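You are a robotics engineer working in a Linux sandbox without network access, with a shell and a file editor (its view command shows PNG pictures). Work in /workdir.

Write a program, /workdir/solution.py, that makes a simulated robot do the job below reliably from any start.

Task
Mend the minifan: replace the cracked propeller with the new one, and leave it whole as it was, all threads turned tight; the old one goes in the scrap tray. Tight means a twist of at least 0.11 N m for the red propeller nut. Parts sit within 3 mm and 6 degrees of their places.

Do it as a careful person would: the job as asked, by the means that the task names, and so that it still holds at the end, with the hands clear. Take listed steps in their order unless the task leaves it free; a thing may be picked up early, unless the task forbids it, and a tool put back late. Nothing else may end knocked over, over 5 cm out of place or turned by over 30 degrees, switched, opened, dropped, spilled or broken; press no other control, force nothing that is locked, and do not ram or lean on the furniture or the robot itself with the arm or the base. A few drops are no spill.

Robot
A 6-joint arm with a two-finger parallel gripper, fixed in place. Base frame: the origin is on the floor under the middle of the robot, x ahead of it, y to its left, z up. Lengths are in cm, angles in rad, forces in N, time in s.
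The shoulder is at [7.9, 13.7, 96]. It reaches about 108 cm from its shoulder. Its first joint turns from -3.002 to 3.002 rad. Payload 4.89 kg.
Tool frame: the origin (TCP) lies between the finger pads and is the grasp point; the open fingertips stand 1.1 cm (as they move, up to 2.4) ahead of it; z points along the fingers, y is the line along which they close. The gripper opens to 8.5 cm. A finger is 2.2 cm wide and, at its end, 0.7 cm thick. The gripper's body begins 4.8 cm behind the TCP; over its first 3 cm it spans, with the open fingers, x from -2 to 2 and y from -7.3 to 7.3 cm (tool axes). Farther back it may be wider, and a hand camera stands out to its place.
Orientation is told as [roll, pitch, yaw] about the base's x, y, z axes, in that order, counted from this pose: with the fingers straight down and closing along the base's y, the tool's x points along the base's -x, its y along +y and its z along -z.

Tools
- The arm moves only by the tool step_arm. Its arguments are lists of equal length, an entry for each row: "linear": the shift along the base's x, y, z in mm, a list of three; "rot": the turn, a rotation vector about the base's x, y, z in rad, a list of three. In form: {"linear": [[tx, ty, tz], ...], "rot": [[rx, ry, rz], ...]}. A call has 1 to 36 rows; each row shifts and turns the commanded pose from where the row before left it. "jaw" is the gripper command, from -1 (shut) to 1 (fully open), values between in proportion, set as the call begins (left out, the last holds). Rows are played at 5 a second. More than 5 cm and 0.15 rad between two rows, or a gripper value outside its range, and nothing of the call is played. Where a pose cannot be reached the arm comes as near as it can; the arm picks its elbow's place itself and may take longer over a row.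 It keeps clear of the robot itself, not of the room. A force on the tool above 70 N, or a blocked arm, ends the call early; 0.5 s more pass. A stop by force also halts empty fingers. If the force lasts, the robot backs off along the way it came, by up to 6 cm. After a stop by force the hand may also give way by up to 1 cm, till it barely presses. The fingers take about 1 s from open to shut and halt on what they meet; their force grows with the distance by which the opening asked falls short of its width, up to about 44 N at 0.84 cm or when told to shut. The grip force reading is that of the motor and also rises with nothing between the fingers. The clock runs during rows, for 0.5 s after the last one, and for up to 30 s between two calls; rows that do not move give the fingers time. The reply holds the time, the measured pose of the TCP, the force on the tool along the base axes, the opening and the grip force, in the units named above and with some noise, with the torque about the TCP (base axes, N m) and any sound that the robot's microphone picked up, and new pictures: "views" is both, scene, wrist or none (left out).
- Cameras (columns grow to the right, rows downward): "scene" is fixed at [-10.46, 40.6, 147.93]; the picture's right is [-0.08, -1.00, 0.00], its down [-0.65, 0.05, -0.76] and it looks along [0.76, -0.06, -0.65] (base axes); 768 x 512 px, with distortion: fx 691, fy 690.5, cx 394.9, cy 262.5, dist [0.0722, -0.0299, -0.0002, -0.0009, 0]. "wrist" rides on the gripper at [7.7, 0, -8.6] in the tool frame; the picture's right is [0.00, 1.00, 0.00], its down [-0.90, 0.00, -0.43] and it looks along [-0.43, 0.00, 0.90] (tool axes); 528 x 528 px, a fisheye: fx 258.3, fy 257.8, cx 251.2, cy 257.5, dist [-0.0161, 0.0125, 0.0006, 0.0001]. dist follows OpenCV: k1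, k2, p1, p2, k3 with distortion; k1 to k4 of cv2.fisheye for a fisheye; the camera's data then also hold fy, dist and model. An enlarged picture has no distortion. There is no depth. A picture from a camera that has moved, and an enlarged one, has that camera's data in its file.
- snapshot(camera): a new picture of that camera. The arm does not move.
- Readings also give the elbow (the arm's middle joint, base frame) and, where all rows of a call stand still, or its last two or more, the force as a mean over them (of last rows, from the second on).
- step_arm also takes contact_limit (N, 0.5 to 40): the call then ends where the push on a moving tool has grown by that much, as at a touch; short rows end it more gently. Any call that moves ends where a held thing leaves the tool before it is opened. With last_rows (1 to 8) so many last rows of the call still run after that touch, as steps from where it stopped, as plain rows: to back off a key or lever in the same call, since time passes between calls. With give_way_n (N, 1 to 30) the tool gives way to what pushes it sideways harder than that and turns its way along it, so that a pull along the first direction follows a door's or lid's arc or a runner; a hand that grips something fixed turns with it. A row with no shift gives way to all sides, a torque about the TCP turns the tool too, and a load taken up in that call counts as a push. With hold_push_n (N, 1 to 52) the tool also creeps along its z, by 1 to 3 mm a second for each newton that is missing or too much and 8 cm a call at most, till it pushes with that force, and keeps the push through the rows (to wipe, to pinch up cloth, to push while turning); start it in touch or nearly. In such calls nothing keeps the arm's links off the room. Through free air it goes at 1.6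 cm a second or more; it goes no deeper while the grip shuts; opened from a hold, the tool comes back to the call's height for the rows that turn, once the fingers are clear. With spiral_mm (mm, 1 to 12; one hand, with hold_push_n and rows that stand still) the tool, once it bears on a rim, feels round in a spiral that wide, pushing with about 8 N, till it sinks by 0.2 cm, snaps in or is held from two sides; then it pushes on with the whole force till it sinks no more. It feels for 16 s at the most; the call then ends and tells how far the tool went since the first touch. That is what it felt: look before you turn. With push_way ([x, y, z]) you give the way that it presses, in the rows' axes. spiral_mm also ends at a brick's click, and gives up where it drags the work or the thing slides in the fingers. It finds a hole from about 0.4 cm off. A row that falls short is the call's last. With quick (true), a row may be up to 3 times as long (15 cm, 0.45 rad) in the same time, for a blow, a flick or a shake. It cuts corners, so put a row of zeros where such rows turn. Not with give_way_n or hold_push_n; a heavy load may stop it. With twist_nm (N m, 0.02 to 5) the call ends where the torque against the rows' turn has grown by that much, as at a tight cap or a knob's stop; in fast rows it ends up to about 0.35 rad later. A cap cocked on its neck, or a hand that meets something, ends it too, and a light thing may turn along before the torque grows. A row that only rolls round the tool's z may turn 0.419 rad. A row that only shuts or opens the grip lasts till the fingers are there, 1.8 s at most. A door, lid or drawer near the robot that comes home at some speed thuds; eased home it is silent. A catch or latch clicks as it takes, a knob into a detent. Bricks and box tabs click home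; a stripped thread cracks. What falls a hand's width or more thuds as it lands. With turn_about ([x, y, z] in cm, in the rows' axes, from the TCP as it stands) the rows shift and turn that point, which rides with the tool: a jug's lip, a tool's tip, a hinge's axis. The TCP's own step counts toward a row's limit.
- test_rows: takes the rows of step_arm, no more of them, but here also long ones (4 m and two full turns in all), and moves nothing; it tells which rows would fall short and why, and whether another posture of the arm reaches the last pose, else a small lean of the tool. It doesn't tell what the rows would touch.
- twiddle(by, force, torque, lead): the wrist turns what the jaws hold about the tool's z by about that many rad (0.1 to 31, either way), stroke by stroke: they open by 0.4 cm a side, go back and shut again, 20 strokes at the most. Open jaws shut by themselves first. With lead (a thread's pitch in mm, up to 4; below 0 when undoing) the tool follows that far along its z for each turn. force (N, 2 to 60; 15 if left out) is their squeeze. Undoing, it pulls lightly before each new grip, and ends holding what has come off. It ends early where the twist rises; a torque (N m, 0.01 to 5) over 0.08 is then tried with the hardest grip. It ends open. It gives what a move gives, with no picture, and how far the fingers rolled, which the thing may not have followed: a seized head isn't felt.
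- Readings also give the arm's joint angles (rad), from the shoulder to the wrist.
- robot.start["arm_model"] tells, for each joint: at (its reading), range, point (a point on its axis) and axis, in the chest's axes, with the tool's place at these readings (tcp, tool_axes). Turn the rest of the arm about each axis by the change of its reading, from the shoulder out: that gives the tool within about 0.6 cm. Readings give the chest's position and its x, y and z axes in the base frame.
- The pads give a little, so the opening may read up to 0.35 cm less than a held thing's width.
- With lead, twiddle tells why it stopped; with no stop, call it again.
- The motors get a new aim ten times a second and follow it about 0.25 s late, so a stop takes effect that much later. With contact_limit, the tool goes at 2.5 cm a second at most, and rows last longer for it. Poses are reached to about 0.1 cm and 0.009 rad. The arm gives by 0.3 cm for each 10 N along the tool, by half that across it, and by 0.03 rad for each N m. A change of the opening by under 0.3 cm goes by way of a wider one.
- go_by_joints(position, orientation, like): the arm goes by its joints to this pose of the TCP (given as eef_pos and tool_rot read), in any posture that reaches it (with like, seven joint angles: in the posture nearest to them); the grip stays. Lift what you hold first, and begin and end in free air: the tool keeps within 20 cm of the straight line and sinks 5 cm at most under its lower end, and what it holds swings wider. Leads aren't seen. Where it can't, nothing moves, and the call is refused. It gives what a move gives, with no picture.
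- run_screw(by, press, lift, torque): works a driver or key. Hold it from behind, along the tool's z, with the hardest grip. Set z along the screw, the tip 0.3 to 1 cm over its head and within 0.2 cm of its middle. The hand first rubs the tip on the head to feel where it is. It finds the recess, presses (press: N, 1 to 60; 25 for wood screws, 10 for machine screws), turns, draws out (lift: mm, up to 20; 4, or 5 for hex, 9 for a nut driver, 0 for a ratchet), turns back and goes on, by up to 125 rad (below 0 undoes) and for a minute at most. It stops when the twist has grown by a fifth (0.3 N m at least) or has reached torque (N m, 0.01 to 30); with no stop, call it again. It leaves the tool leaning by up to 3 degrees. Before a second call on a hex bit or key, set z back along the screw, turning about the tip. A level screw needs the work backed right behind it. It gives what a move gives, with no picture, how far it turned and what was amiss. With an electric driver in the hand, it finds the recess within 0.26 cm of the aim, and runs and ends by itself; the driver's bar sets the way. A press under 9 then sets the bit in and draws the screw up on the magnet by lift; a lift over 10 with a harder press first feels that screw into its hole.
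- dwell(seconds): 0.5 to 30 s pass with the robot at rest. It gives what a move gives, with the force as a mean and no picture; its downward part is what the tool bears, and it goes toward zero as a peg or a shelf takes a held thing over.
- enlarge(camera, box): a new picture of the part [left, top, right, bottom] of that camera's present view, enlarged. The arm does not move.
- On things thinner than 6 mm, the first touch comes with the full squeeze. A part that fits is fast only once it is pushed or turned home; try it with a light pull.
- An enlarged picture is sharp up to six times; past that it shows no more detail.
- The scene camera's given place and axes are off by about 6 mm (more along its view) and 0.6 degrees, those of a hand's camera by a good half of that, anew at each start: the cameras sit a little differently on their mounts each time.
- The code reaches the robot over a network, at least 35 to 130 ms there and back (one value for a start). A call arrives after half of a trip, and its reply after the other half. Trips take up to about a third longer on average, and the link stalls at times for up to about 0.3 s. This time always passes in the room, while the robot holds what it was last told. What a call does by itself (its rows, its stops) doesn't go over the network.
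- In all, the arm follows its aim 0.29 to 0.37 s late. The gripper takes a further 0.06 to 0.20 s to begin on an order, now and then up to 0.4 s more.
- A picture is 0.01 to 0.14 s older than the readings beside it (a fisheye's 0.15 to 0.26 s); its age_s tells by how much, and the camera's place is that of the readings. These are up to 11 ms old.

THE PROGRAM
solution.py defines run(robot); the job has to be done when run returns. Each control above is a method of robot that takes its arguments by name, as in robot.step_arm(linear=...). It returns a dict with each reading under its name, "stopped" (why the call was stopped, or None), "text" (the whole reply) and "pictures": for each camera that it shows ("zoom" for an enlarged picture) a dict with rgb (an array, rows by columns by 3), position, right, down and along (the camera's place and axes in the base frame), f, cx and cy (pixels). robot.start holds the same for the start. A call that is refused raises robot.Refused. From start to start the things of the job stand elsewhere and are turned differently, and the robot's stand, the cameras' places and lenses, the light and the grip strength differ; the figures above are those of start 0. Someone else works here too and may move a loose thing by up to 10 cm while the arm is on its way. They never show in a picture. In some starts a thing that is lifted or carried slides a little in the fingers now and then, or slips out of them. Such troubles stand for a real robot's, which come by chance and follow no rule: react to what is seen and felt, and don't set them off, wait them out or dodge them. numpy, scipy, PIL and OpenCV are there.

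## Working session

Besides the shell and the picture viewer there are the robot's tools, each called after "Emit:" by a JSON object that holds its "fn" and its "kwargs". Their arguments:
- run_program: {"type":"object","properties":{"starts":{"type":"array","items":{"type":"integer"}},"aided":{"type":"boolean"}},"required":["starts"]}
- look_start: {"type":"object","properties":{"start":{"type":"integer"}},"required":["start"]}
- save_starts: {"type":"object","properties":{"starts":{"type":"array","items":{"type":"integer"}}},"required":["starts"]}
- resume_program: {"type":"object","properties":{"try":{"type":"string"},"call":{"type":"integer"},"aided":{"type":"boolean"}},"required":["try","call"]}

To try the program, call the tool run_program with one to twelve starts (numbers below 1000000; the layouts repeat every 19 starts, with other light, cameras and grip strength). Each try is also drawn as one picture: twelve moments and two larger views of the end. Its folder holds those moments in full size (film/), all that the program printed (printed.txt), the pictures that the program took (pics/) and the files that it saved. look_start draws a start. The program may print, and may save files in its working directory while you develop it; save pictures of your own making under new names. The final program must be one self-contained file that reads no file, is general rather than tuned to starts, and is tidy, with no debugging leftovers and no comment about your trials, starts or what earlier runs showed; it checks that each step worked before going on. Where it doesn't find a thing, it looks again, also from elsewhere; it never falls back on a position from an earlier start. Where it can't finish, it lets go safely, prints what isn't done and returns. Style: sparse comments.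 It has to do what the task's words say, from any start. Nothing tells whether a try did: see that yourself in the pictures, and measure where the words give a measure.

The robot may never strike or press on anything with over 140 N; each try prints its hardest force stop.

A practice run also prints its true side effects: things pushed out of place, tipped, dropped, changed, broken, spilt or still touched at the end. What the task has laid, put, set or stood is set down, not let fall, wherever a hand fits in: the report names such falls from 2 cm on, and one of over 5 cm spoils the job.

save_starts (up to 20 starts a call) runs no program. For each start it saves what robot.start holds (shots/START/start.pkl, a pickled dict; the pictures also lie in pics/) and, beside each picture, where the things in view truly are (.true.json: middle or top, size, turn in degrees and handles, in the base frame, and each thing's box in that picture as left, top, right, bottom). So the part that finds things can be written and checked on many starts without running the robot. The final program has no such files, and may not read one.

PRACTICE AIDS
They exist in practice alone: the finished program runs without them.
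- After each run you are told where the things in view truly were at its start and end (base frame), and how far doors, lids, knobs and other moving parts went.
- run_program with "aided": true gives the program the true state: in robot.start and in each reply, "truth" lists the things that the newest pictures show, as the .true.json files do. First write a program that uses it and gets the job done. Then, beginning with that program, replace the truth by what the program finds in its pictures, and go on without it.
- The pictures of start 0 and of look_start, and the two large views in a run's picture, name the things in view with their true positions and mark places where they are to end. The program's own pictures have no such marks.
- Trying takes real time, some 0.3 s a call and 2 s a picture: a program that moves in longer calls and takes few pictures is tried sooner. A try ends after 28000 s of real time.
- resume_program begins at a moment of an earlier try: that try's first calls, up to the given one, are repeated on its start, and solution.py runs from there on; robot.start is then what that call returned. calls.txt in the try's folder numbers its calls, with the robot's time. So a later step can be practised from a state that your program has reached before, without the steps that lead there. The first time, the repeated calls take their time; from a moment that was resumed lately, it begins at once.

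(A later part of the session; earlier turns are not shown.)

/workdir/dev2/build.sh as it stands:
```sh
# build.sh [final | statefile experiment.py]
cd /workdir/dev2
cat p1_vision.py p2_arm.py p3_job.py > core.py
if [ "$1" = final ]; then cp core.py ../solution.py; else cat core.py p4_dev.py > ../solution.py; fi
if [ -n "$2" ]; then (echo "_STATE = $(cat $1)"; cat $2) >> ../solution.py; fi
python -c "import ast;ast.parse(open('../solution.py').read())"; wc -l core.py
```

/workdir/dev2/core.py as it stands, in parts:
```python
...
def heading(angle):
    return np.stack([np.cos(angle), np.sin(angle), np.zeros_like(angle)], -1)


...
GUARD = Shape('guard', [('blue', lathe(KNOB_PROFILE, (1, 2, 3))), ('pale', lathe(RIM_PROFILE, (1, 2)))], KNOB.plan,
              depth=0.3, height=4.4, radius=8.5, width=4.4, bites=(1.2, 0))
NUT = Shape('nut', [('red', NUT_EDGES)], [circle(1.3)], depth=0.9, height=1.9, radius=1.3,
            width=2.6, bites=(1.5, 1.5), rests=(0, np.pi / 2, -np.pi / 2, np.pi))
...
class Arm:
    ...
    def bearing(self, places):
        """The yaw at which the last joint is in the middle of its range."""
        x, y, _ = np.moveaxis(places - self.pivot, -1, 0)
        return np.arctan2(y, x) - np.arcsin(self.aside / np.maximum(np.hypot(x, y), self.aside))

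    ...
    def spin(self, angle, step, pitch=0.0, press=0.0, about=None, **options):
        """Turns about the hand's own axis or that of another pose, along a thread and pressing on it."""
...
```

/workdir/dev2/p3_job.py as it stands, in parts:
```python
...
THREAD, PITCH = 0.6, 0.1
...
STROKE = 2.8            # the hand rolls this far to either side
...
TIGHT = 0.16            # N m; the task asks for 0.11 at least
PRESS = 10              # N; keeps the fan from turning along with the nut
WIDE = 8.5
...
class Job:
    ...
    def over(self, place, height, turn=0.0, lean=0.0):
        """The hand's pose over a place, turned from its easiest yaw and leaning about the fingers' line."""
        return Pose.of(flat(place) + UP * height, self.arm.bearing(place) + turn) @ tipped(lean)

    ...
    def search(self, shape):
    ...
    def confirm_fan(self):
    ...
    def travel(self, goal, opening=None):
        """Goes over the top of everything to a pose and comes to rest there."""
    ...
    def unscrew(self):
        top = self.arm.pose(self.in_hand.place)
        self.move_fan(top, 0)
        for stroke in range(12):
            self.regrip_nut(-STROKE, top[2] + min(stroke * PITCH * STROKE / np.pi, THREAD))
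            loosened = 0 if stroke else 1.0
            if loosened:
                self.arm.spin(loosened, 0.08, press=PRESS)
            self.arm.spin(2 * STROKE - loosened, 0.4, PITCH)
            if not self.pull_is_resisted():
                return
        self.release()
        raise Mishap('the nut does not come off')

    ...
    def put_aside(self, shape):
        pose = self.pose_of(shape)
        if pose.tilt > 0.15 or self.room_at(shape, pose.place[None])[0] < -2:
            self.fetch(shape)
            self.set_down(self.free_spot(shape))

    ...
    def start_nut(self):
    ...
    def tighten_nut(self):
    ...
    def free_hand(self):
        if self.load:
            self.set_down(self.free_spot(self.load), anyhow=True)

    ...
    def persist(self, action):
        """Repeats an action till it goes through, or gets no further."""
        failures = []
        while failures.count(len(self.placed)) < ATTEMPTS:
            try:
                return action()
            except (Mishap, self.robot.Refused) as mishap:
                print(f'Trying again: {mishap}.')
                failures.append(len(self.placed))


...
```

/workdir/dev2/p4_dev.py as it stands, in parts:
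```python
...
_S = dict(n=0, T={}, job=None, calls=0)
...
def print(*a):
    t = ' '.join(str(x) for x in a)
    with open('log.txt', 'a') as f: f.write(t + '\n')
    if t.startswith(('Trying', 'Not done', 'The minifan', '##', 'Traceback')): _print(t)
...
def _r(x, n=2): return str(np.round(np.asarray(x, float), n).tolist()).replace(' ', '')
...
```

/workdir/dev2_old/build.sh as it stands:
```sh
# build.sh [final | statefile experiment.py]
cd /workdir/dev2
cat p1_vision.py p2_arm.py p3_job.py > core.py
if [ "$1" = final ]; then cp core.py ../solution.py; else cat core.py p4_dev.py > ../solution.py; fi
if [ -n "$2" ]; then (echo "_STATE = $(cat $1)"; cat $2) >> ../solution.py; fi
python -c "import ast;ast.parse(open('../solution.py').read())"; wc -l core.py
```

```bash
cd /workdir/dev2
python - <<'E'
s=open('p3_job.py').read()
old="            self.arm.spin(2 * STROKE - loosened, 0.4, PITCH)\n"
new="            self.arm.spin(2 * STROKE - loosened, 0.4, PITCH, PRESS)\n"
assert old in s; s=s.replace(old,new)
old="PRESS = 10              # N; keeps the fan from turning along with the nut"
new="PRESS = 10              # N; keeps the fan from rocking and turning along with the nut"
assert old in s; s=s.replace(old,new)
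open('p3_job.py','w').write(s)
E
cat > x9.py <<'E'

def _fan(job):
    t = job.robot.snapshot(camera='wrist').get('truth', [])
    d = {x['name']: x for x in t}
    f = d.get('desk minifan') or d['cracked propeller']
    return np.array(f['centre']), f['yaw']
def _experiment(job):
    arm = job.arm
    job.put_aside(GUARD)
    mf = job.move_fan
    for e, a in ((0.2, 0), (0.35, 3.1), (0.3, 1.5), (0.45, 0.5)):
        off = e * heading(arm.bearing(job.fan) - STROKE + a)
        job.travel(job.over(job.fan, job.ceiling), WIDE); n0, y0 = _fan(job)
        job.move_fan = lambda place, noise: mf(place + off * (noise == 0), noise)
        def off_():
            job.free_hand(); job.put_aside(NUT); job.confirm_fan(); return True
        c0 = _S['calls']
        if not job.persist(off_): return
        n1, y1 = _fan(job); print('## off', e, a, 'calls', _S['calls'] - c0, 'turn', y1 - y0, _r(n1 - n0, 1))
        job.placed.discard(NUT)
        def on_():
            job.free_hand(); job.start_nut(); job.tighten_nut(); return True
        c0 = _S['calls']
        if not job.persist(on_): return
        n2, y2 = _fan(job); print('## on', 'calls', _S['calls'] - c0, 'turn', y2 - y1, _r(n2 - n1, 1))
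E
sh build.sh ../runs/030_start22/state_18_uncover_old.txt x9.py
```

```text
1247 core.py
```

Emit:
{"fn": "resume_program", "kwargs": {"try": "030_start22", "call": 18, "aided": true}}

```text
start 22: the program ran to its end; ended at 1195 s after 608 calls; force stops 0; side effects: none; picture: runs/032_start22/film.png
truly, at the start (base frame, cm): new propeller middle [69.1, 51.1, 74.1], turned 127.0 degrees; red propeller nut middle [58.3, 71.1, 84.1], turned -45.0 degrees; small wire guard middle [58.3, 71.1, 85.0], turned -45.0 degrees; cracked propeller middle [58.3, 70.7, 81.9], turned -45.0 degrees; scrap tray top [84.5, 42.1, 73.3], turned -45.0 degrees; desk minifan middle [58.3, 71.1, 78.4], turned -45.0 degrees; repair board middle [61.9, 64.7, 72.4], turned -45.0 degrees
truly, at the end (base frame, cm): new propeller middle [69.3, 51.0, 74.1], turned 126.0 degrees; red propeller nut middle [59.4, 70.5, 84.1], turned -108.0 degrees; small wire guard middle [39.1, 81.5, 75.1], turned -42.0 degrees; cracked propeller middle [59.3, 70.1, 81.9], turned -45.0 degrees; scrap tray top [84.6, 41.9, 73.3], turned -45.0 degrees; desk minifan middle [59.4, 70.5, 78.4], turned -45.0 degrees; repair board middle [62.0, 64.5, 72.4], turned -45.0 degrees; steel parts dish middle [64.3, 88.4, 73.3], turned -45.0 degrees; spinner nut middle [58.7, 96.9, 73.3], turned -45.0 degrees; right table drawer middle [74.9, 54.1, 61.1], slid to 0.0 (shut 0.0, open 30.0); left table drawer middle [42.8, 86.3, 61.1], slid to 0.0 (shut 0.0, open 30.0); minifan leaflet middle [95.6, 62.3, 85.3], turned -45.0 degrees; grease brush middle [44.9, 101.4, 72.4], turned -45.0 degrees; guard nut middle [53.7, 104.7, 72.8], turned -45.0 degrees; scrap tray middle [84.6,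 41.9, 74.0], turned -45.0 degrees
truly, parts that move: left table drawer slides from 0 (shut) to 300 (open) mm: 0 at the start, 0 to 0 on the way, 0 at the end; right table drawer slides from 0 (shut) to 300 (open) mm: 0 at the start, 0 to 0 on the way, 0 at the end; rim ring clip turns from 0 (shut) to 80 (open) degrees: 80 at the start, 80 to 80 on the way, 80 at the end
## off 0.2 0 calls 69 turn 0.0 [0.1,-0.1,0.0]
## on calls 79 turn 0.0 [-0.1,-0.2,0.0]
## off 0.35 3.1 calls 69 turn 5.0 [0.2,0.3,0.0]
## on calls 76 turn -5.0 [0.1,0.3,0.0]
## off 0.3 1.5 calls 69 turn 1.0 [0.3,-0.1,0.0]
## on calls 77 turn -2.0 [0.3,-0.1,0.0]
## off 0.45 0.5 calls 69 turn 1.0 [0.2,-0.4,0.0]
## on calls 75 turn 0.0 [0.0,-0.3,0.0]
```

```bash
cd /workdir; grep -n "PRESS" dev2/p3_job.py; ls runs | tail -4; for r in 030_start24 030_start25 030_start28; do echo == $r; grep -B4 -A1 "^Trying" runs/$r/log.txt | cut -c1-190; grep "inspect<search" runs/$r/log.txt | cut -c1-170; done
```

```text
12:PRESS = 10              # N; keeps the fan from rocking and turning along with the nut
430:                self.arm.spin(loosened, 0.08, press=PRESS)
431:            self.arm.spin(2 * STROKE - loosened, 0.4, PITCH, PRESS)
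586:        self.arm.shift(-UP * GIVE * PRESS)
592:        self.arm.shift(UP * GIVE * PRESS)
599:            if not self.arm.spin(-2 * STROKE, 0.2, PITCH, PRESS, twist_nm=0.09) and self.snug():
030_start29
030_start30
031_start22
032_start22
== 030_start24
  PIC 13 check_slide<set_down
    SLIDE nut [-0.0,-0.0,-0.99] tilt 0.0 was [-0.0,-0.0,-0.99] true None None
 172.9 set_down<put_aside n1  [67.76,53.21,79.03] y0.55 e[-0.06,0.09,0.08] F[-0.5,-0.4,-0.2] T-0.01 w2.56  
 174.7 set_down<put_aside n5 c [67.79,53.23,77.18] y0.55 e[-0.03,0.11,0.63] F[-0.7,0.3,3.8] T0.01 w0.01 row 5: the force on the tool  
Trying again: the nut slipped out of the fingers.
STATE 97 mend
    ANY inspect<search nut [67.82,53.21,74.76] from [67.7,53.0,75.0] axis [-0.01,0.0,1.0] tilt 0.7 q 1.00 
    fit inspect<search nut [67.82,53.21,74.76] moved [0.0,-0.0,-0.01] tilt 0.8 q 1.00 
    fit inspect<search nut [67.83,53.21,74.77] moved [-0.0,-0.0,0.02] tilt 0.0 q 1.00 
== 030_start25
 426.3 grasp<fetch n1  [31.59,68.98,80.65] y1.03 e[0.04,0.07,0.13] F[-0.1,0.7,-0.3] T0.00 w6.03  
 428.0 grasp<fetch n5 c [31.54,68.95,78.3] y1.03 e[-0.02,0.05,-0.02] F[0.5,0.1,-1.0] T0.00 w6.03  
 430.0 grasp<fetch n1 j [31.54,68.96,78.32] y1.03 e[-0.02,0.05,-0.0] F[-0.2,-0.2,0.7] T0.03 w4.37  
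 432.1 fetch<bring_to_fan n5  [31.45,68.84,91.55] y1.03 e[-0.1,-0.07,0.15] F[-0.4,0.3,0.3] T0.02 w0.03 row 5: the held thing left th 
Trying again: the guard slipped out of the fingers.
STATE 231 mend
    ANY inspect<search guard [31.58,69.07,77.31] from [31.6,68.9,77.5] axis [-0.0,-0.0,1.0] tilt 0.3 q 0.92 
    fit inspect<search guard [31.59,69.08,77.31] moved [0.01,0.01,0.01] tilt 0.0 q 0.92 
== 030_start28
 434.1 grasp<fetch n1  [41.85,79.49,80.6] y0.99 e[-0.1,0.01,0.11] F[-0.5,0.0,0.3] T0.00 w6.04  
 435.9 grasp<fetch n5 c [41.97,79.51,78.31] y0.99 e[0.01,0.03,0.02] F[0.4,0.3,0.7] T0.00 w6.04  
 438.1 grasp<fetch n1 j [41.97,79.51,78.31] y0.99 e[0.01,0.03,0.02] F[0.2,0.0,0.2] T-0.10 w4.40  
 440.1 fetch<bring_to_fan n5  [41.94,79.65,91.24] y0.99 e[-0.02,0.17,-0.09] F[0.7,0.1,-0.3] T0.01 w0.03 row 5: the held thing left th 
Trying again: the guard slipped out of the fingers.
STATE 227 mend
    ANY inspect<search guard [41.98,79.55,77.24] from [42.0,79.4,77.4] axis [-0.0,-0.0,1.0] tilt 0.1 q 0.91 
    fit inspect<search guard [41.98,79.56,77.24] moved [0.0,0.01,0.0] tilt 0.0 q 0.91 
```

```bash
cd /workdir/dev2; sh build.sh
```

```text
1247 core.py
```

Emit:
{"fn": "run_program", "kwargs": {"starts": [31,32,33,34,35,36,37,38,39,40,41,42]}}

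```text
start 31: the program ran to its end; ended at 470 s after 243 calls; force stops 0; side effects: none; picture: runs/033_start31/film.png
truly, at the start (base frame, cm): new propeller middle [70.3, 54.9, 74.1], turned 122.0 degrees; red propeller nut middle [58.3, 71.1, 84.1], turned -45.0 degrees; small wire guard middle [58.3, 71.1, 85.0], turned -45.0 degrees; cracked propeller middle [58.3, 70.7, 81.9], turned -45.0 degrees; scrap tray top [84.5, 42.1, 73.3], turned -45.0 degrees
truly, at the end (base frame, cm): new propeller middle [58.8, 71.1, 81.9], turned 75.0 degrees; red propeller nut middle [58.4, 71.0, 84.1], turned 32.0 degrees; small wire guard middle [58.4, 71.0, 85.0], turned -45.0 degrees; cracked propeller middle [84.2, 41.8, 74.5], turned -70.0 degrees; scrap tray top [84.5, 42.1, 73.3], turned -45.0 degrees; desk minifan middle [58.4, 71.0, 78.4], turned -45.0 degrees; repair board middle [61.9, 64.7, 72.4], turned -45.0 degrees; steel parts dish middle [64.3, 88.4, 73.3], turned -45.0 degrees
truly, parts that move: left table drawer slides from 0 (shut) to 300 (open) mm: 0 at the start, 0 to 0 on the way, 0 at the end; right table drawer slides from 0 (shut) to 300 (open) mm: 0 at the start, 0 to 0 on the way, 0 at the end; rim ring clip turns from 0 (shut) to 80 (open) degrees: 80 at the start, 80 to 80 on the way, 80 at the end
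The minifan is mended.

start 32: the program ran to its end; ended at 487 s after 256 calls; force stops 0; side effects: none; picture: runs/033_start32/film.png
truly, at the start (base frame, cm): new propeller middle [71.2, 41.6, 74.1], turned -25.0 degrees; red propeller nut middle [58.3, 56.9, 84.1], turned -45.0 degrees; small wire guard middle [58.3, 56.9, 85.0], turned -45.0 degrees; cracked propeller middle [58.3, 56.5, 81.9], turned -45.0 degrees; scrap tray top [84.5, 27.9, 73.3], turned -45.0 degrees
truly, at the end (base frame, cm): new propeller middle [58.3, 56.5, 81.9], turned -45.0 degrees; red propeller nut middle [58.3, 56.9, 84.1], turned 40.0 degrees; small wire guard middle [58.3, 56.9, 85.1], turned -39.0 degrees; cracked propeller middle [84.1, 27.6, 74.5], turned -68.0 degrees; scrap tray top [84.5, 27.9, 73.3], turned -45.0 degrees; desk minifan middle [58.3, 56.9, 78.4], turned -45.0 degrees; repair board middle [61.9, 50.6, 72.4], turned -45.0 degrees; steel parts dish middle [64.3, 74.2, 73.3], turned -45.0 degrees
truly, parts that move: left table drawer slides from 0 (shut) to 300 (open) mm: 0 at the start, 0 to 0 on the way, 0 at the end; right table drawer slides from 0 (shut) to 300 (open) mm: 0 at the start, 0 to 0 on the way, 0 at the end; rim ring clip turns from 0 (shut) to 80 (open) degrees: 80 at the start, 80 to 80 on the way, 80 at the end
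Trying again: the guard is not where it was.
The minifan is mended.

start 33: the program ran to its end; ended at 457 s after 248 calls; force stops 0; side effects: none; picture: runs/033_start33/film.png
truly, at the start (base frame, cm): new propeller middle [65.7, 49.1, 74.1], turned -45.0 degrees; red propeller nut middle [51.3, 64.0, 84.1], turned -45.0 degrees; small wire guard middle [51.3, 64.0, 85.0], turned -45.0 degrees; cracked propeller middle [51.2, 63.6, 81.9], turned -45.0 degrees; scrap tray top [77.4, 35.0, 73.3], turned -45.0 degrees; desk minifan middle [51.3, 64.0, 78.4], turned -45.0 degrees; repair board middle [54.8, 57.6, 72.4], turned -45.0 degrees
truly, at the end (base frame, cm): new propeller middle [51.2, 63.7, 81.9], turned -45.0 degrees; red propeller nut middle [51.2, 64.1, 84.1], turned 35.0 degrees; small wire guard middle [51.2, 64.1, 85.0], turned -44.0 degrees; cracked propeller middle [77.2, 34.7, 74.5], turned -73.0 degrees; scrap tray top [77.4, 35.0, 73.3], turned -45.0 degrees; desk minifan middle [51.2, 64.1, 78.4], turned -45.0 degrees; repair board middle [54.8, 57.6, 72.4], turned -45.0 degrees; steel parts dish middle [57.3, 81.3, 73.3], turned -45.0 degrees
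truly, parts that move: left table drawer slides from 0 (shut) to 300 (open) mm: 0 at the start, 0 to 0 on the way, 0 at the end; right table drawer slides from 0 (shut) to 300 (open) mm: 0 at the start, 0 to 0 on the way, 0 at the end; rim ring clip turns from 0 (shut) to 80 (open) degrees: 80 at the start, 80 to 80 on the way, 80 at the end
The minifan is mended.

start 34: the program ran to its end; ended at 507 s after 260 calls; force stops 0; side effects: none; picture: runs/033_start34/film.png
truly, at the start (base frame, cm): new propeller middle [72.8, 56.2, 74.1], turned -45.0 degrees; red propeller nut middle [58.3, 71.1, 84.1], turned -45.0 degrees; small wire guard middle [58.3, 71.1, 85.0], turned -45.0 degrees; cracked propeller middle [58.3, 70.7, 81.9], turned -45.0 degrees; scrap tray top [84.5, 42.1, 73.3], turned -45.0 degrees
truly, at the end (base frame, cm): new propeller middle [58.3, 70.6, 81.9], turned -45.0 degrees; red propeller nut middle [58.4, 71.0, 84.1], turned 28.0 degrees; small wire guard middle [58.4, 71.0, 85.0], turned -40.0 degrees; cracked propeller middle [84.2, 41.7, 74.5], turned -70.0 degrees; scrap tray top [84.5, 42.1, 73.3], turned -45.0 degrees; desk minifan middle [58.4, 71.0, 78.4], turned -45.0 degrees; repair board middle [61.9, 64.7, 72.4], turned -45.0 degrees; steel parts dish middle [64.3, 88.4, 73.3], turned -45.0 degrees
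truly, parts that move: right table drawer slides from 0 (shut) to 300 (open) mm: 0 at the start, 0 to 0 on the way, 0 at the end; rim ring clip turns from 0 (shut) to 80 (open) degrees: 80 at the start, 80 to 80 on the way, 80 at the end
Trying again: the guard slipped out of the fingers.
The minifan is mended.

start 35: the program ran to its end; ended at 634 s after 307 calls; force stops 0; side effects: none; picture: runs/033_start35/film.png
truly, at the start (base frame, cm): new propeller middle [65.7, 49.1, 74.1], turned -45.0 degrees; red propeller nut middle [51.3, 64.0, 84.1], turned -45.0 degrees; small wire guard middle [51.3, 64.0, 85.0], turned -45.0 degrees; cracked propeller middle [51.2, 63.6, 81.9], turned -45.0 degrees; scrap tray top [77.4, 35.0, 73.3], turned -45.0 degrees
truly, at the end (base frame, cm): new propeller middle [51.3, 63.8, 81.9], turned -44.0 degrees; red propeller nut middle [51.3, 64.2, 84.1], turned 37.0 degrees; small wire guard middle [51.3, 64.2, 85.0], turned -45.0 degrees; cracked propeller middle [77.1, 34.7, 74.5], turned -73.0 degrees; scrap tray top [77.4, 35.0, 73.3], turned -45.0 degrees; desk minifan middle [51.3, 64.2, 78.4], turned -45.0 degrees; repair board middle [54.8, 57.6, 72.4], turned -45.0 degrees; steel parts dish middle [57.3, 81.3, 73.3], turned -45.0 degrees
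truly, parts that move: left table drawer slides from 0 (shut) to 300 (open) mm: 0 at the start, 0 to 0 on the way, 0 at the end; right table drawer slides from 0 (shut) to 300 (open) mm: 0 at the start, 0 to 0 on the way, 0 at the end; rim ring clip turns from 0 (shut) to 80 (open) degrees: 80 at the start, 80 to 80 on the way, 80 at the end
Trying again: the new propeller slipped out of the fingers.
Trying again: the new propeller slipped out of the fingers.
Trying again: the new propeller slipped out of the fingers.
The minifan is mended.

start 36: the program ran to its end; ended at 465 s after 244 calls; force stops 0; side effects: none; picture: runs/033_start36/film.png
truly, at the start (base frame, cm): new propeller middle [72.8, 56.2, 74.1], turned -45.0 degrees; red propeller nut middle [58.3, 71.1, 84.1], turned -45.0 degrees; small wire guard middle [58.3, 71.1, 85.0], turned -45.0 degrees; cracked propeller middle [58.3, 70.7, 81.9], turned -45.0 degrees; scrap tray top [84.5, 42.1, 73.3], turned -45.0 degrees
truly, at the end (base frame, cm): new propeller middle [58.3, 70.7, 81.9], turned -45.0 degrees; red propeller nut middle [58.3, 71.0, 84.1], turned 45.0 degrees; small wire guard middle [58.3, 71.0, 85.0], turned -44.0 degrees; cracked propeller middle [84.2, 41.7, 74.5], turned -70.0 degrees; scrap tray top [84.5, 42.1, 73.3], turned -45.0 degrees; desk minifan middle [58.3, 71.0, 78.4], turned -45.0 degrees; repair board middle [61.9, 64.7, 72.4], turned -45.0 degrees; steel parts dish middle [64.3, 88.4, 73.3], turned -45.0 degrees
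truly, parts that move: left table drawer slides from 0 (shut) to 300 (open) mm: 0 at the start, 0 to 0 on the way, 0 at the end; right table drawer slides from 0 (shut) to 300 (open) mm: 0 at the start, 0 to 0 on the way, 0 at the end; rim ring clip turns from 0 (shut) to 80 (open) degrees: 80 at the start, 80 to 80 on the way, 80 at the end
The minifan is mended.

start 37: the program ran to its end; ended at 459 s after 244 calls; force stops 0; side effects: none; picture: runs/033_start37/film.png
truly, at the start (base frame, cm): new propeller middle [72.8, 56.2, 74.1], turned -45.0 degrees; red propeller nut middle [58.3, 71.1, 84.1], turned -45.0 degrees; small wire guard middle [58.3, 71.1, 85.0], turned -45.0 degrees; cracked propeller middle [58.3, 70.7, 81.9], turned -45.0 degrees; scrap tray top [84.5, 42.1, 73.3], turned -45.0 degrees
truly, at the end (base frame, cm): new propeller middle [58.4, 70.7, 81.9], turned -45.0 degrees; red propeller nut middle [58.4, 71.0, 84.1], turned 45.0 degrees; small wire guard middle [58.4, 71.0, 85.0], turned -46.0 degrees; cracked propeller middle [84.4, 41.7, 74.5], turned -66.0 degrees; scrap tray top [84.5, 42.1, 73.3], turned -45.0 degrees; desk minifan middle [58.4, 71.0, 78.4], turned -45.0 degrees; repair board middle [61.9, 64.7, 72.4], turned -45.0 degrees; steel parts dish middle [64.3, 88.4, 73.3], turned -45.0 degrees
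truly, parts that move: left table drawer slides from 0 (shut) to 300 (open) mm: 0 at the start, 0 to 0 on the way, 0 at the end; right table drawer slides from 0 (shut) to 300 (open) mm: 0 at the start, 0 to 0 on the way, 0 at the end; rim ring clip turns from 0 (shut) to 80 (open) degrees: 80 at the start, 80 to 80 on the way, 80 at the end
The minifan is mended.

start 38: the program ran to its end; ended at 473 s after 248 calls; force stops 0; side effects: none; picture: runs/033_start38/film.png
truly, at the start (base frame, cm): new propeller middle [63.4, 45.6, 74.1], turned -34.0 degrees; red propeller nut middle [47.7, 60.5, 84.1], turned -45.0 degrees; small wire guard middle [47.7, 60.5, 85.0], turned -45.0 degrees; cracked propeller middle [47.7, 60.1, 81.9], turned -45.0 degrees; scrap tray top [73.9, 31.5, 73.3], turned -45.0 degrees
truly, at the end (base frame, cm): new propeller middle [47.7, 60.1, 81.9], turned -45.0 degrees; red propeller nut middle [47.8, 60.5, 84.1], turned 39.0 degrees; small wire guard middle [47.8, 60.5, 85.0], turned -44.0 degrees; cracked propeller middle [73.6, 31.3, 74.5], turned -75.0 degrees; scrap tray top [73.9, 31.5, 73.3], turned -45.0 degrees; desk minifan middle [47.8, 60.5, 78.4], turned -45.0 degrees; repair board middle [51.3, 54.1, 72.4], turned -45.0 degrees; steel parts dish middle [53.7, 77.8, 73.3], turned -45.0 degrees
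truly, parts that move: rim ring clip turns from 0 (shut) to 80 (open) degrees: 80 at the start, 80 to 80 on the way, 80 at the end
The minifan is mended.

start 39: the program ran to its end; ended at 468 s after 248 calls; force stops 0; side effects: none; picture: runs/033_start39/film.png
truly, at the start (base frame, cm): new propeller middle [62.0, 52.0, 74.1], turned 116.0 degrees; red propeller nut middle [51.3, 71.1, 84.1], turned -45.0 degrees; small wire guard middle [51.3, 71.1, 85.0], turned -45.0 degrees; cracked propeller middle [51.2, 70.7, 81.9], turned -45.0 degrees; scrap tray top [77.4, 42.1, 73.3], turned -45.0 degrees
truly, at the end (base frame, cm): new propeller middle [51.7, 71.2, 81.9], turned 76.0 degrees; red propeller nut middle [51.3, 71.1, 84.1], turned 35.0 degrees; small wire guard middle [51.3, 71.1, 85.0], turned -46.0 degrees; cracked propeller middle [77.3, 41.8, 74.5], turned -72.0 degrees; scrap tray top [77.5, 42.1, 73.3], turned -45.0 degrees; desk minifan middle [51.3, 71.1, 78.4], turned -44.0 degrees; repair board middle [54.8, 64.7, 72.4], turned -45.0 degrees; steel parts dish middle [57.3, 88.4, 73.3], turned -45.0 degrees
truly, parts that move: left table drawer slides from 0 (shut) to 300 (open) mm: 0 at the start, 0 to 0 on the way, 0 at the end; right table drawer slides from 0 (shut) to 300 (open) mm: 0 at the start, 0 to 0 on the way, 0 at the end; rim ring clip turns from 0 (shut) to 80 (open) degrees: 80 at the start, 80 to 80 on the way, 80 at the end
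The minifan is mended.

start 40: the program ran to its end; ended at 489 s after 249 calls; force stops 0; side effects: none; picture: runs/033_start40/film.png
truly, at the start (base frame, cm): new propeller middle [67.7, 43.3, 74.1], turned 141.0 degrees; red propeller nut middle [58.3, 64.0, 84.1], turned -45.0 degrees; small wire guard middle [58.3, 64.0, 85.0], turned -45.0 degrees; cracked propeller middle [58.3, 63.6, 81.9], turned -45.0 degrees; scrap tray top [84.5, 35.0, 73.3], turned -45.0 degrees
truly, at the end (base frame, cm): new propeller middle [58.1, 64.3, 81.9], turned -165.0 degrees; red propeller nut middle [58.4, 64.1, 84.1], turned 33.0 degrees; small wire guard middle [58.4, 64.1, 85.0], turned -36.0 degrees; cracked propeller middle [84.3, 34.8, 74.5], turned -71.0 degrees; scrap tray top [84.5, 35.0, 73.3], turned -45.0 degrees; desk minifan middle [58.4, 64.1, 78.4], turned -45.0 degrees; repair board middle [61.9, 57.6, 72.4], turned -45.0 degrees; steel parts dish middle [64.3, 81.3, 73.3], turned -45.0 degrees
truly, parts that move: left table drawer slides from 0 (shut) to 300 (open) mm: 0 at the start, 0 to 0 on the way, 0 at the end; right table drawer slides from 0 (shut) to 300 (open) mm: 0 at the start, 0 to 0 on the way, 0 at the end; rim ring clip turns from 0 (shut) to 80 (open) degrees: 80 at the start, 80 to 80 on the way, 80 at the end
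Trying again: the guard slipped out of the fingers.
Trying again: the arm was stopped on its way.
The minifan is mended.

start 41: the program ran to its end; ended at 482 s after 255 calls; force stops 0; side effects: none; picture: runs/033_start41/film.png
truly, at the start (base frame, cm): new propeller middle [69.1, 51.1, 74.1], turned 127.0 degrees; red propeller nut middle [58.3, 71.1, 84.1], turned -45.0 degrees; small wire guard middle [58.3, 71.1, 85.0], turned -45.0 degrees; cracked propeller middle [58.3, 70.7, 81.9], turned -45.0 degrees; scrap tray top [84.5, 42.1, 73.3], turned -45.0 degrees
truly, at the end (base frame, cm): new propeller middle [58.0, 71.1, 81.9], turned -160.0 degrees; red propeller nut middle [58.3, 70.9, 84.1], turned 6.0 degrees; small wire guard middle [58.3, 70.9, 85.0], turned -46.0 degrees; cracked propeller middle [84.2, 41.7, 74.5], turned -65.0 degrees; scrap tray top [84.5, 42.1, 73.3], turned -45.0 degrees; desk minifan middle [58.3, 70.9, 78.4], turned -45.0 degrees; repair board middle [61.9, 64.7, 72.4], turned -45.0 degrees; steel parts dish middle [64.3, 88.4, 73.3], turned -45.0 degrees
truly, parts that move: right table drawer slides from 0 (shut) to 300 (open) mm: 0 at the start, 0 to 0 on the way, 0 at the end; rim ring clip turns from 0 (shut) to 80 (open) degrees: 80 at the start, 80 to 80 on the way, 80 at the end
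Trying again: the nut is not where it was.
The minifan is mended.

start 42: the program ran to its end; ended at 466 s after 247 calls; force stops 0; side effects: none; picture: runs/033_start42/film.png
truly, at the start (base frame, cm): new propeller middle [70.8, 39.0, 74.1], turned -55.0 degrees; red propeller nut middle [54.8, 53.4, 84.1], turned -45.0 degrees; small wire guard middle [54.8, 53.4, 85.0], turned -45.0 degrees; cracked propeller middle [54.7, 53.0, 81.9], turned -45.0 degrees; scrap tray top [80.9, 24.4, 73.3], turned -45.0 degrees
truly, at the end (base frame, cm): new propeller middle [54.7, 53.0, 81.9], turned -45.0 degrees; red propeller nut middle [54.8, 53.4, 84.1], turned 33.0 degrees; small wire guard middle [54.8, 53.4, 85.0], turned -45.0 degrees; cracked propeller middle [80.8, 24.1, 74.5], turned -73.0 degrees; scrap tray top [81.0, 24.4, 73.3], turned -45.0 degrees; desk minifan middle [54.8, 53.4, 78.4], turned -45.0 degrees; repair board middle [58.3, 47.0, 72.4], turned -45.0 degrees; steel parts dish middle [60.8, 70.7, 73.3], turned -45.0 degrees
truly, parts that move: left table drawer slides from 0 (shut) to 300 (open) mm: 0 at the start, 0 to 0 on the way, 0 at the end; right table drawer slides from 0 (shut) to 300 (open) mm: 0 at the start, 0 to 0 on the way, 0 at the end; rim ring clip turns from 0 (shut) to 80 (open) degrees: 80 at the start, 80 to 80 on the way, 80 at the end
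The minifan is mended.
```

```bash
cd /workdir; r=033_start35; grep -B3 "^Trying\|inspect<search new" runs/$r/log.txt | grep -v "PIC\|close_views\|^--" | cut -c1-165; for r in 033_start34 033_start40; do echo == $r; grep -B1 "^Trying" runs/$r/log.txt | cut -c1-160; grep "fit inspect<search" runs/$r/log.txt | cut -c1-170; done; for r in runs/033_*; do echo $r $(grep "snug<" $r/log.txt | sed 's/.* T\([-0-9.]*\) .*/\1/' | tail -14 | tr '\n' ' '); done
```

```text
 243.5 grasp<fetch n5 c [65.85,49.54,76.78] y0.52 e[0.04,-0.0,-0.06] F[-0.6,0.0,-0.3] T0.01 w5.02  
 245.2 grasp<fetch n1 j [65.85,49.54,76.82] y0.52 e[0.04,-0.0,-0.01] F[-0.5,0.0,0.7] T0.02 w3.29  
 247.1 fetch<bring_to_fan n5  [65.75,49.62,90.3] y0.52 e[-0.07,0.08,-1.02] F[0.1,-0.4,-0.9] T-0.01 w0.01 row 5: the held thing left th heard: thud
Trying again: the new propeller slipped out of the fingers.
    ANY inspect<search new propeller [65.76,49.56,75.4] from [65.8,49.4,75.3] axis [0.01,0.0,1.0] tilt 0.5 q 0.98 
    fit inspect<search new propeller [65.74,49.55,75.39] moved [-0.01,-0.0,-0.01] tilt 0.0 q 0.98 
 288.6 grasp<fetch n1 j [65.66,49.55,77.01] y0.52 e[-0.06,-0.0,0.09] F[1.2,-0.5,1.0] T0.03 w3.28  
 290.4 fetch<bring_to_fan n5  [65.69,49.41,91.56] y0.52 e[-0.02,-0.14,0.24] F[0.0,-0.3,-0.5] T-0.03 w3.28  
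 292.1 travel<bring_to_fan n4  [62.88,52.65,91.49] y0.57 e[0.15,0.1,0.17] F[0.1,-0.1,0.5] T0.00 w0.00 row 4: the held thing left th 
Trying again: the new propeller slipped out of the fingers.
    ANY inspect<search new propeller [63.49,52.52,75.34] from [63.5,52.4,75.3] axis [0.0,-0.0,1.0] tilt 0.3 q 0.96 
    fit inspect<search new propeller [63.47,52.52,75.33] moved [-0.01,0.0,-0.01] tilt 0.0 q 0.96 
 334.9 fetch<bring_to_fan n1  [63.51,52.43,77.46] y-0.02 e[0.03,-0.08,-0.01] F[-0.5,0.6,-0.8] T0.01 w3.32  
 335.9 fetch<bring_to_fan n1  [63.73,52.26,77.77] y-0.02 e[0.04,-0.04,0.01] F[-0.7,0.5,-0.5] T-0.01 w3.32  
 337.9 fetch<bring_to_fan n5  [63.7,52.37,90.35] y-0.02 e[0.0,0.07,-0.97] F[0.1,-0.5,-1.3] T-0.05 w0.02 row 5: the held thing left th heard: thud
Trying again: the new propeller slipped out of the fingers.
    ANY inspect<search new propeller [63.91,52.41,75.38] from [63.9,52.3,75.3] axis [0.01,0.0,1.0] tilt 0.5 q 0.96 
    fit inspect<search new propeller [63.89,52.41,75.37] moved [-0.01,-0.0,-0.01] tilt 0.0 q 0.96 
== 033_start34
 441.5 fetch<bring_to_fan n5  [38.46,81.65,91.26] y1.04 e[-0.04,-0.0,-0.1] F[0.7,-0.3,-0.3] T0.03 w0.01 row 5: the held thing left th 
Trying again: the guard slipped out of the fingers.
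    fit inspect<search guard [38.88,81.62,77.27] moved [0.01,0.01,0.0] tilt 0.0 q 0.94 
== 033_start40
  51.2 set_down<put_aside n5 c [39.13,77.09,79.69] y0.81 e[-0.03,0.08,0.39] F[-0.8,0.8,1.9] T-0.04 w0.01 row 5: the force on the tool  
Trying again: the guard slipped out of the fingers.
--
  52.0 sweep<search n5  [39.16,77.01,80.22] y0.81 e[-0.0,-0.01,-19.77] F[0.7,0.3,2.0] T-0.02 w0.01 row 2: the held thing left th 
Trying again: the arm was stopped on its way.
    fit inspect<search guard [39.38,77.12,77.23] moved [0.01,0.0,0.0] tilt 0.0 q 0.91 
runs/033_start31 -0.10 0.06 0.13 0.19 0.17 0.19 0.20 0.21 0.17
runs/033_start32 -0.09 0.10 0.14 0.16 0.16 0.16 0.17 0.18 0.14
runs/033_start33 -0.05 0.11 0.08 0.06 0.10 0.12 0.12 0.17 0.18 0.17 0.15 0.16 0.18 0.13
runs/033_start34 -0.07 0.09 0.10 0.02 0.15 0.13 0.16 0.18 0.17 0.18 0.16
runs/033_start35 -0.14 0.15 0.10 0.15 0.15 0.17 0.13 0.06 0.14 0.19 0.18 0.15 0.26 0.20
runs/033_start36 -0.04 0.17 0.08 0.09 0.09 0.17 0.24 0.22 0.22 0.15
runs/033_start37 -0.07 0.14 0.09 0.17 0.16 0.17 0.17 0.18 0.16 0.09
runs/033_start38 -0.09 0.11 0.11 0.13 0.11 0.18 0.15 0.18 0.17 0.09 0.15 0.17 0.28 0.21
runs/033_start39 -0.09 0.10 0.09 0.14 0.16 0.15 0.07 0.16 0.16 0.16 0.18 0.19 0.15 0.13
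runs/033_start40 -0.08 0.14 0.11 0.12 0.16 0.23 0.18 0.08 0.19 0.18
runs/033_start41 -0.06 0.16 0.12 0.15 0.19 0.27 0.29 0.19
runs/033_start42 -0.13 0.13 0.08 0.06 0.15 0.17 0.12 0.17 0.20 0.13 0.12 0.31 0.21
```

```bash
cd /workdir/dev2
python - <<'E'
s=open('p3_job.py').read()
old="            except (Mishap, self.robot.Refused) as mishap:"
new="            except (Mishap, ValueError, self.robot.Refused) as mishap:"
assert old in s; s=s.replace(old,new)
open('p3_job.py','w').write(s)
import numpy as np
print(issubclass(np.linalg.LinAlgError, ValueError))
E
sh build.sh
cat > chk.py <<'E'
"""chk.py RUNPREFIX: per try, retries, last twists, lowest supports."""
import sys, glob, re, numpy as np
for d in sorted(glob.glob('/workdir/runs/%s*' % sys.argv[1])):
    L = open(d + '/log.txt').read().split('\n')
    tw = [float(re.search(r' T(-?[\d.]+) ', l).group(1)) for l in L if 'snug<' in l]
    q = {}
    for l in L:
        m = re.match(r'\s+fit (\S+) (.*?) \[.* q ([\d.]+)', l)
        if m and 'search' not in m.group(1) and 'spot_on' not in m.group(1): q.setdefault(m.group(2), []).append(float(m.group(3)))
    cal = [re.search(r'q ([\d.]+)', l).group(1) for l in L if 'CAL' in l]
    F = max(np.linalg.norm(eval(re.search(r' F(\[.*?\])', l).group(1))) for l in L if ' F[' in l)
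    print(d.split('/')[-1], 'twist %.2f' % np.mean(tw[-7:-1]), 'Fmax %.0f' % F, 'cal', *cal, ' '.join('%s %.2f' % (k[:5], min(v)) for k, v in q.items()), 'feel', sum('feel_for' in l for l in L))
E
python chk.py 033
```

```text
True
1247 core.py
033_start31 twist 0.18 Fmax 11 cal 0.95 guard 0.81 nut 1.00 fan 0.53 crack 0.88 scrap 1.00 new p 0.87 feel 0
033_start32 twist 0.16 Fmax 11 cal 1.00 guard 0.05 nut 0.97 fan 0.57 crack 0.92 scrap 1.00 new p 0.87 feel 0
033_start33 twist 0.17 Fmax 11 cal 0.99 guard 0.85 nut 0.98 fan 0.51 crack 0.86 scrap 1.00 new p 0.88 feel 0
033_start34 twist 0.16 Fmax 10 cal 0.95 guard 0.82 nut 1.00 fan 0.52 crack 0.87 scrap 1.00 new p 0.85 feel 0
033_start35 twist 0.16 Fmax 12 cal 0.95 guard 0.80 nut 0.99 fan 0.61 crack 0.87 scrap 1.00 new p 0.84 feel 0
033_start36 twist 0.17 Fmax 10 cal 0.95 guard 0.83 nut 0.98 fan 0.56 crack 0.88 scrap 0.95 new p 0.86 feel 0
033_start37 twist 0.17 Fmax 9 cal 0.96 guard 0.82 nut 1.00 fan 0.55 crack 0.89 scrap 1.00 new p 0.85 feel 0
033_start38 twist 0.17 Fmax 12 cal 0.98 guard 0.83 nut 1.00 fan 0.59 crack 0.90 scrap 1.00 new p 0.86 feel 0
033_start39 twist 0.17 Fmax 14 cal 0.98 guard 0.85 nut 1.00 fan 0.56 crack 0.87 scrap 1.00 new p 0.87 feel 0
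033_start40 twist 0.16 Fmax 12 cal 0.98 guard 0.82 nut 0.99 fan 0.53 crack 0.92 scrap 1.00 new p 0.87 feel 0
033_start41 twist 0.20 Fmax 9 cal 0.97 guard 0.33 nut 0.00 fan 0.46 crack 0.88 scrap 0.95 new p 0.84 feel 0
033_start42 twist 0.18 Fmax 12 cal 1.00 guard 0.86 nut 0.99 fan 0.56 crack 0.94 scrap 1.00 new p 0.89 feel 0
```

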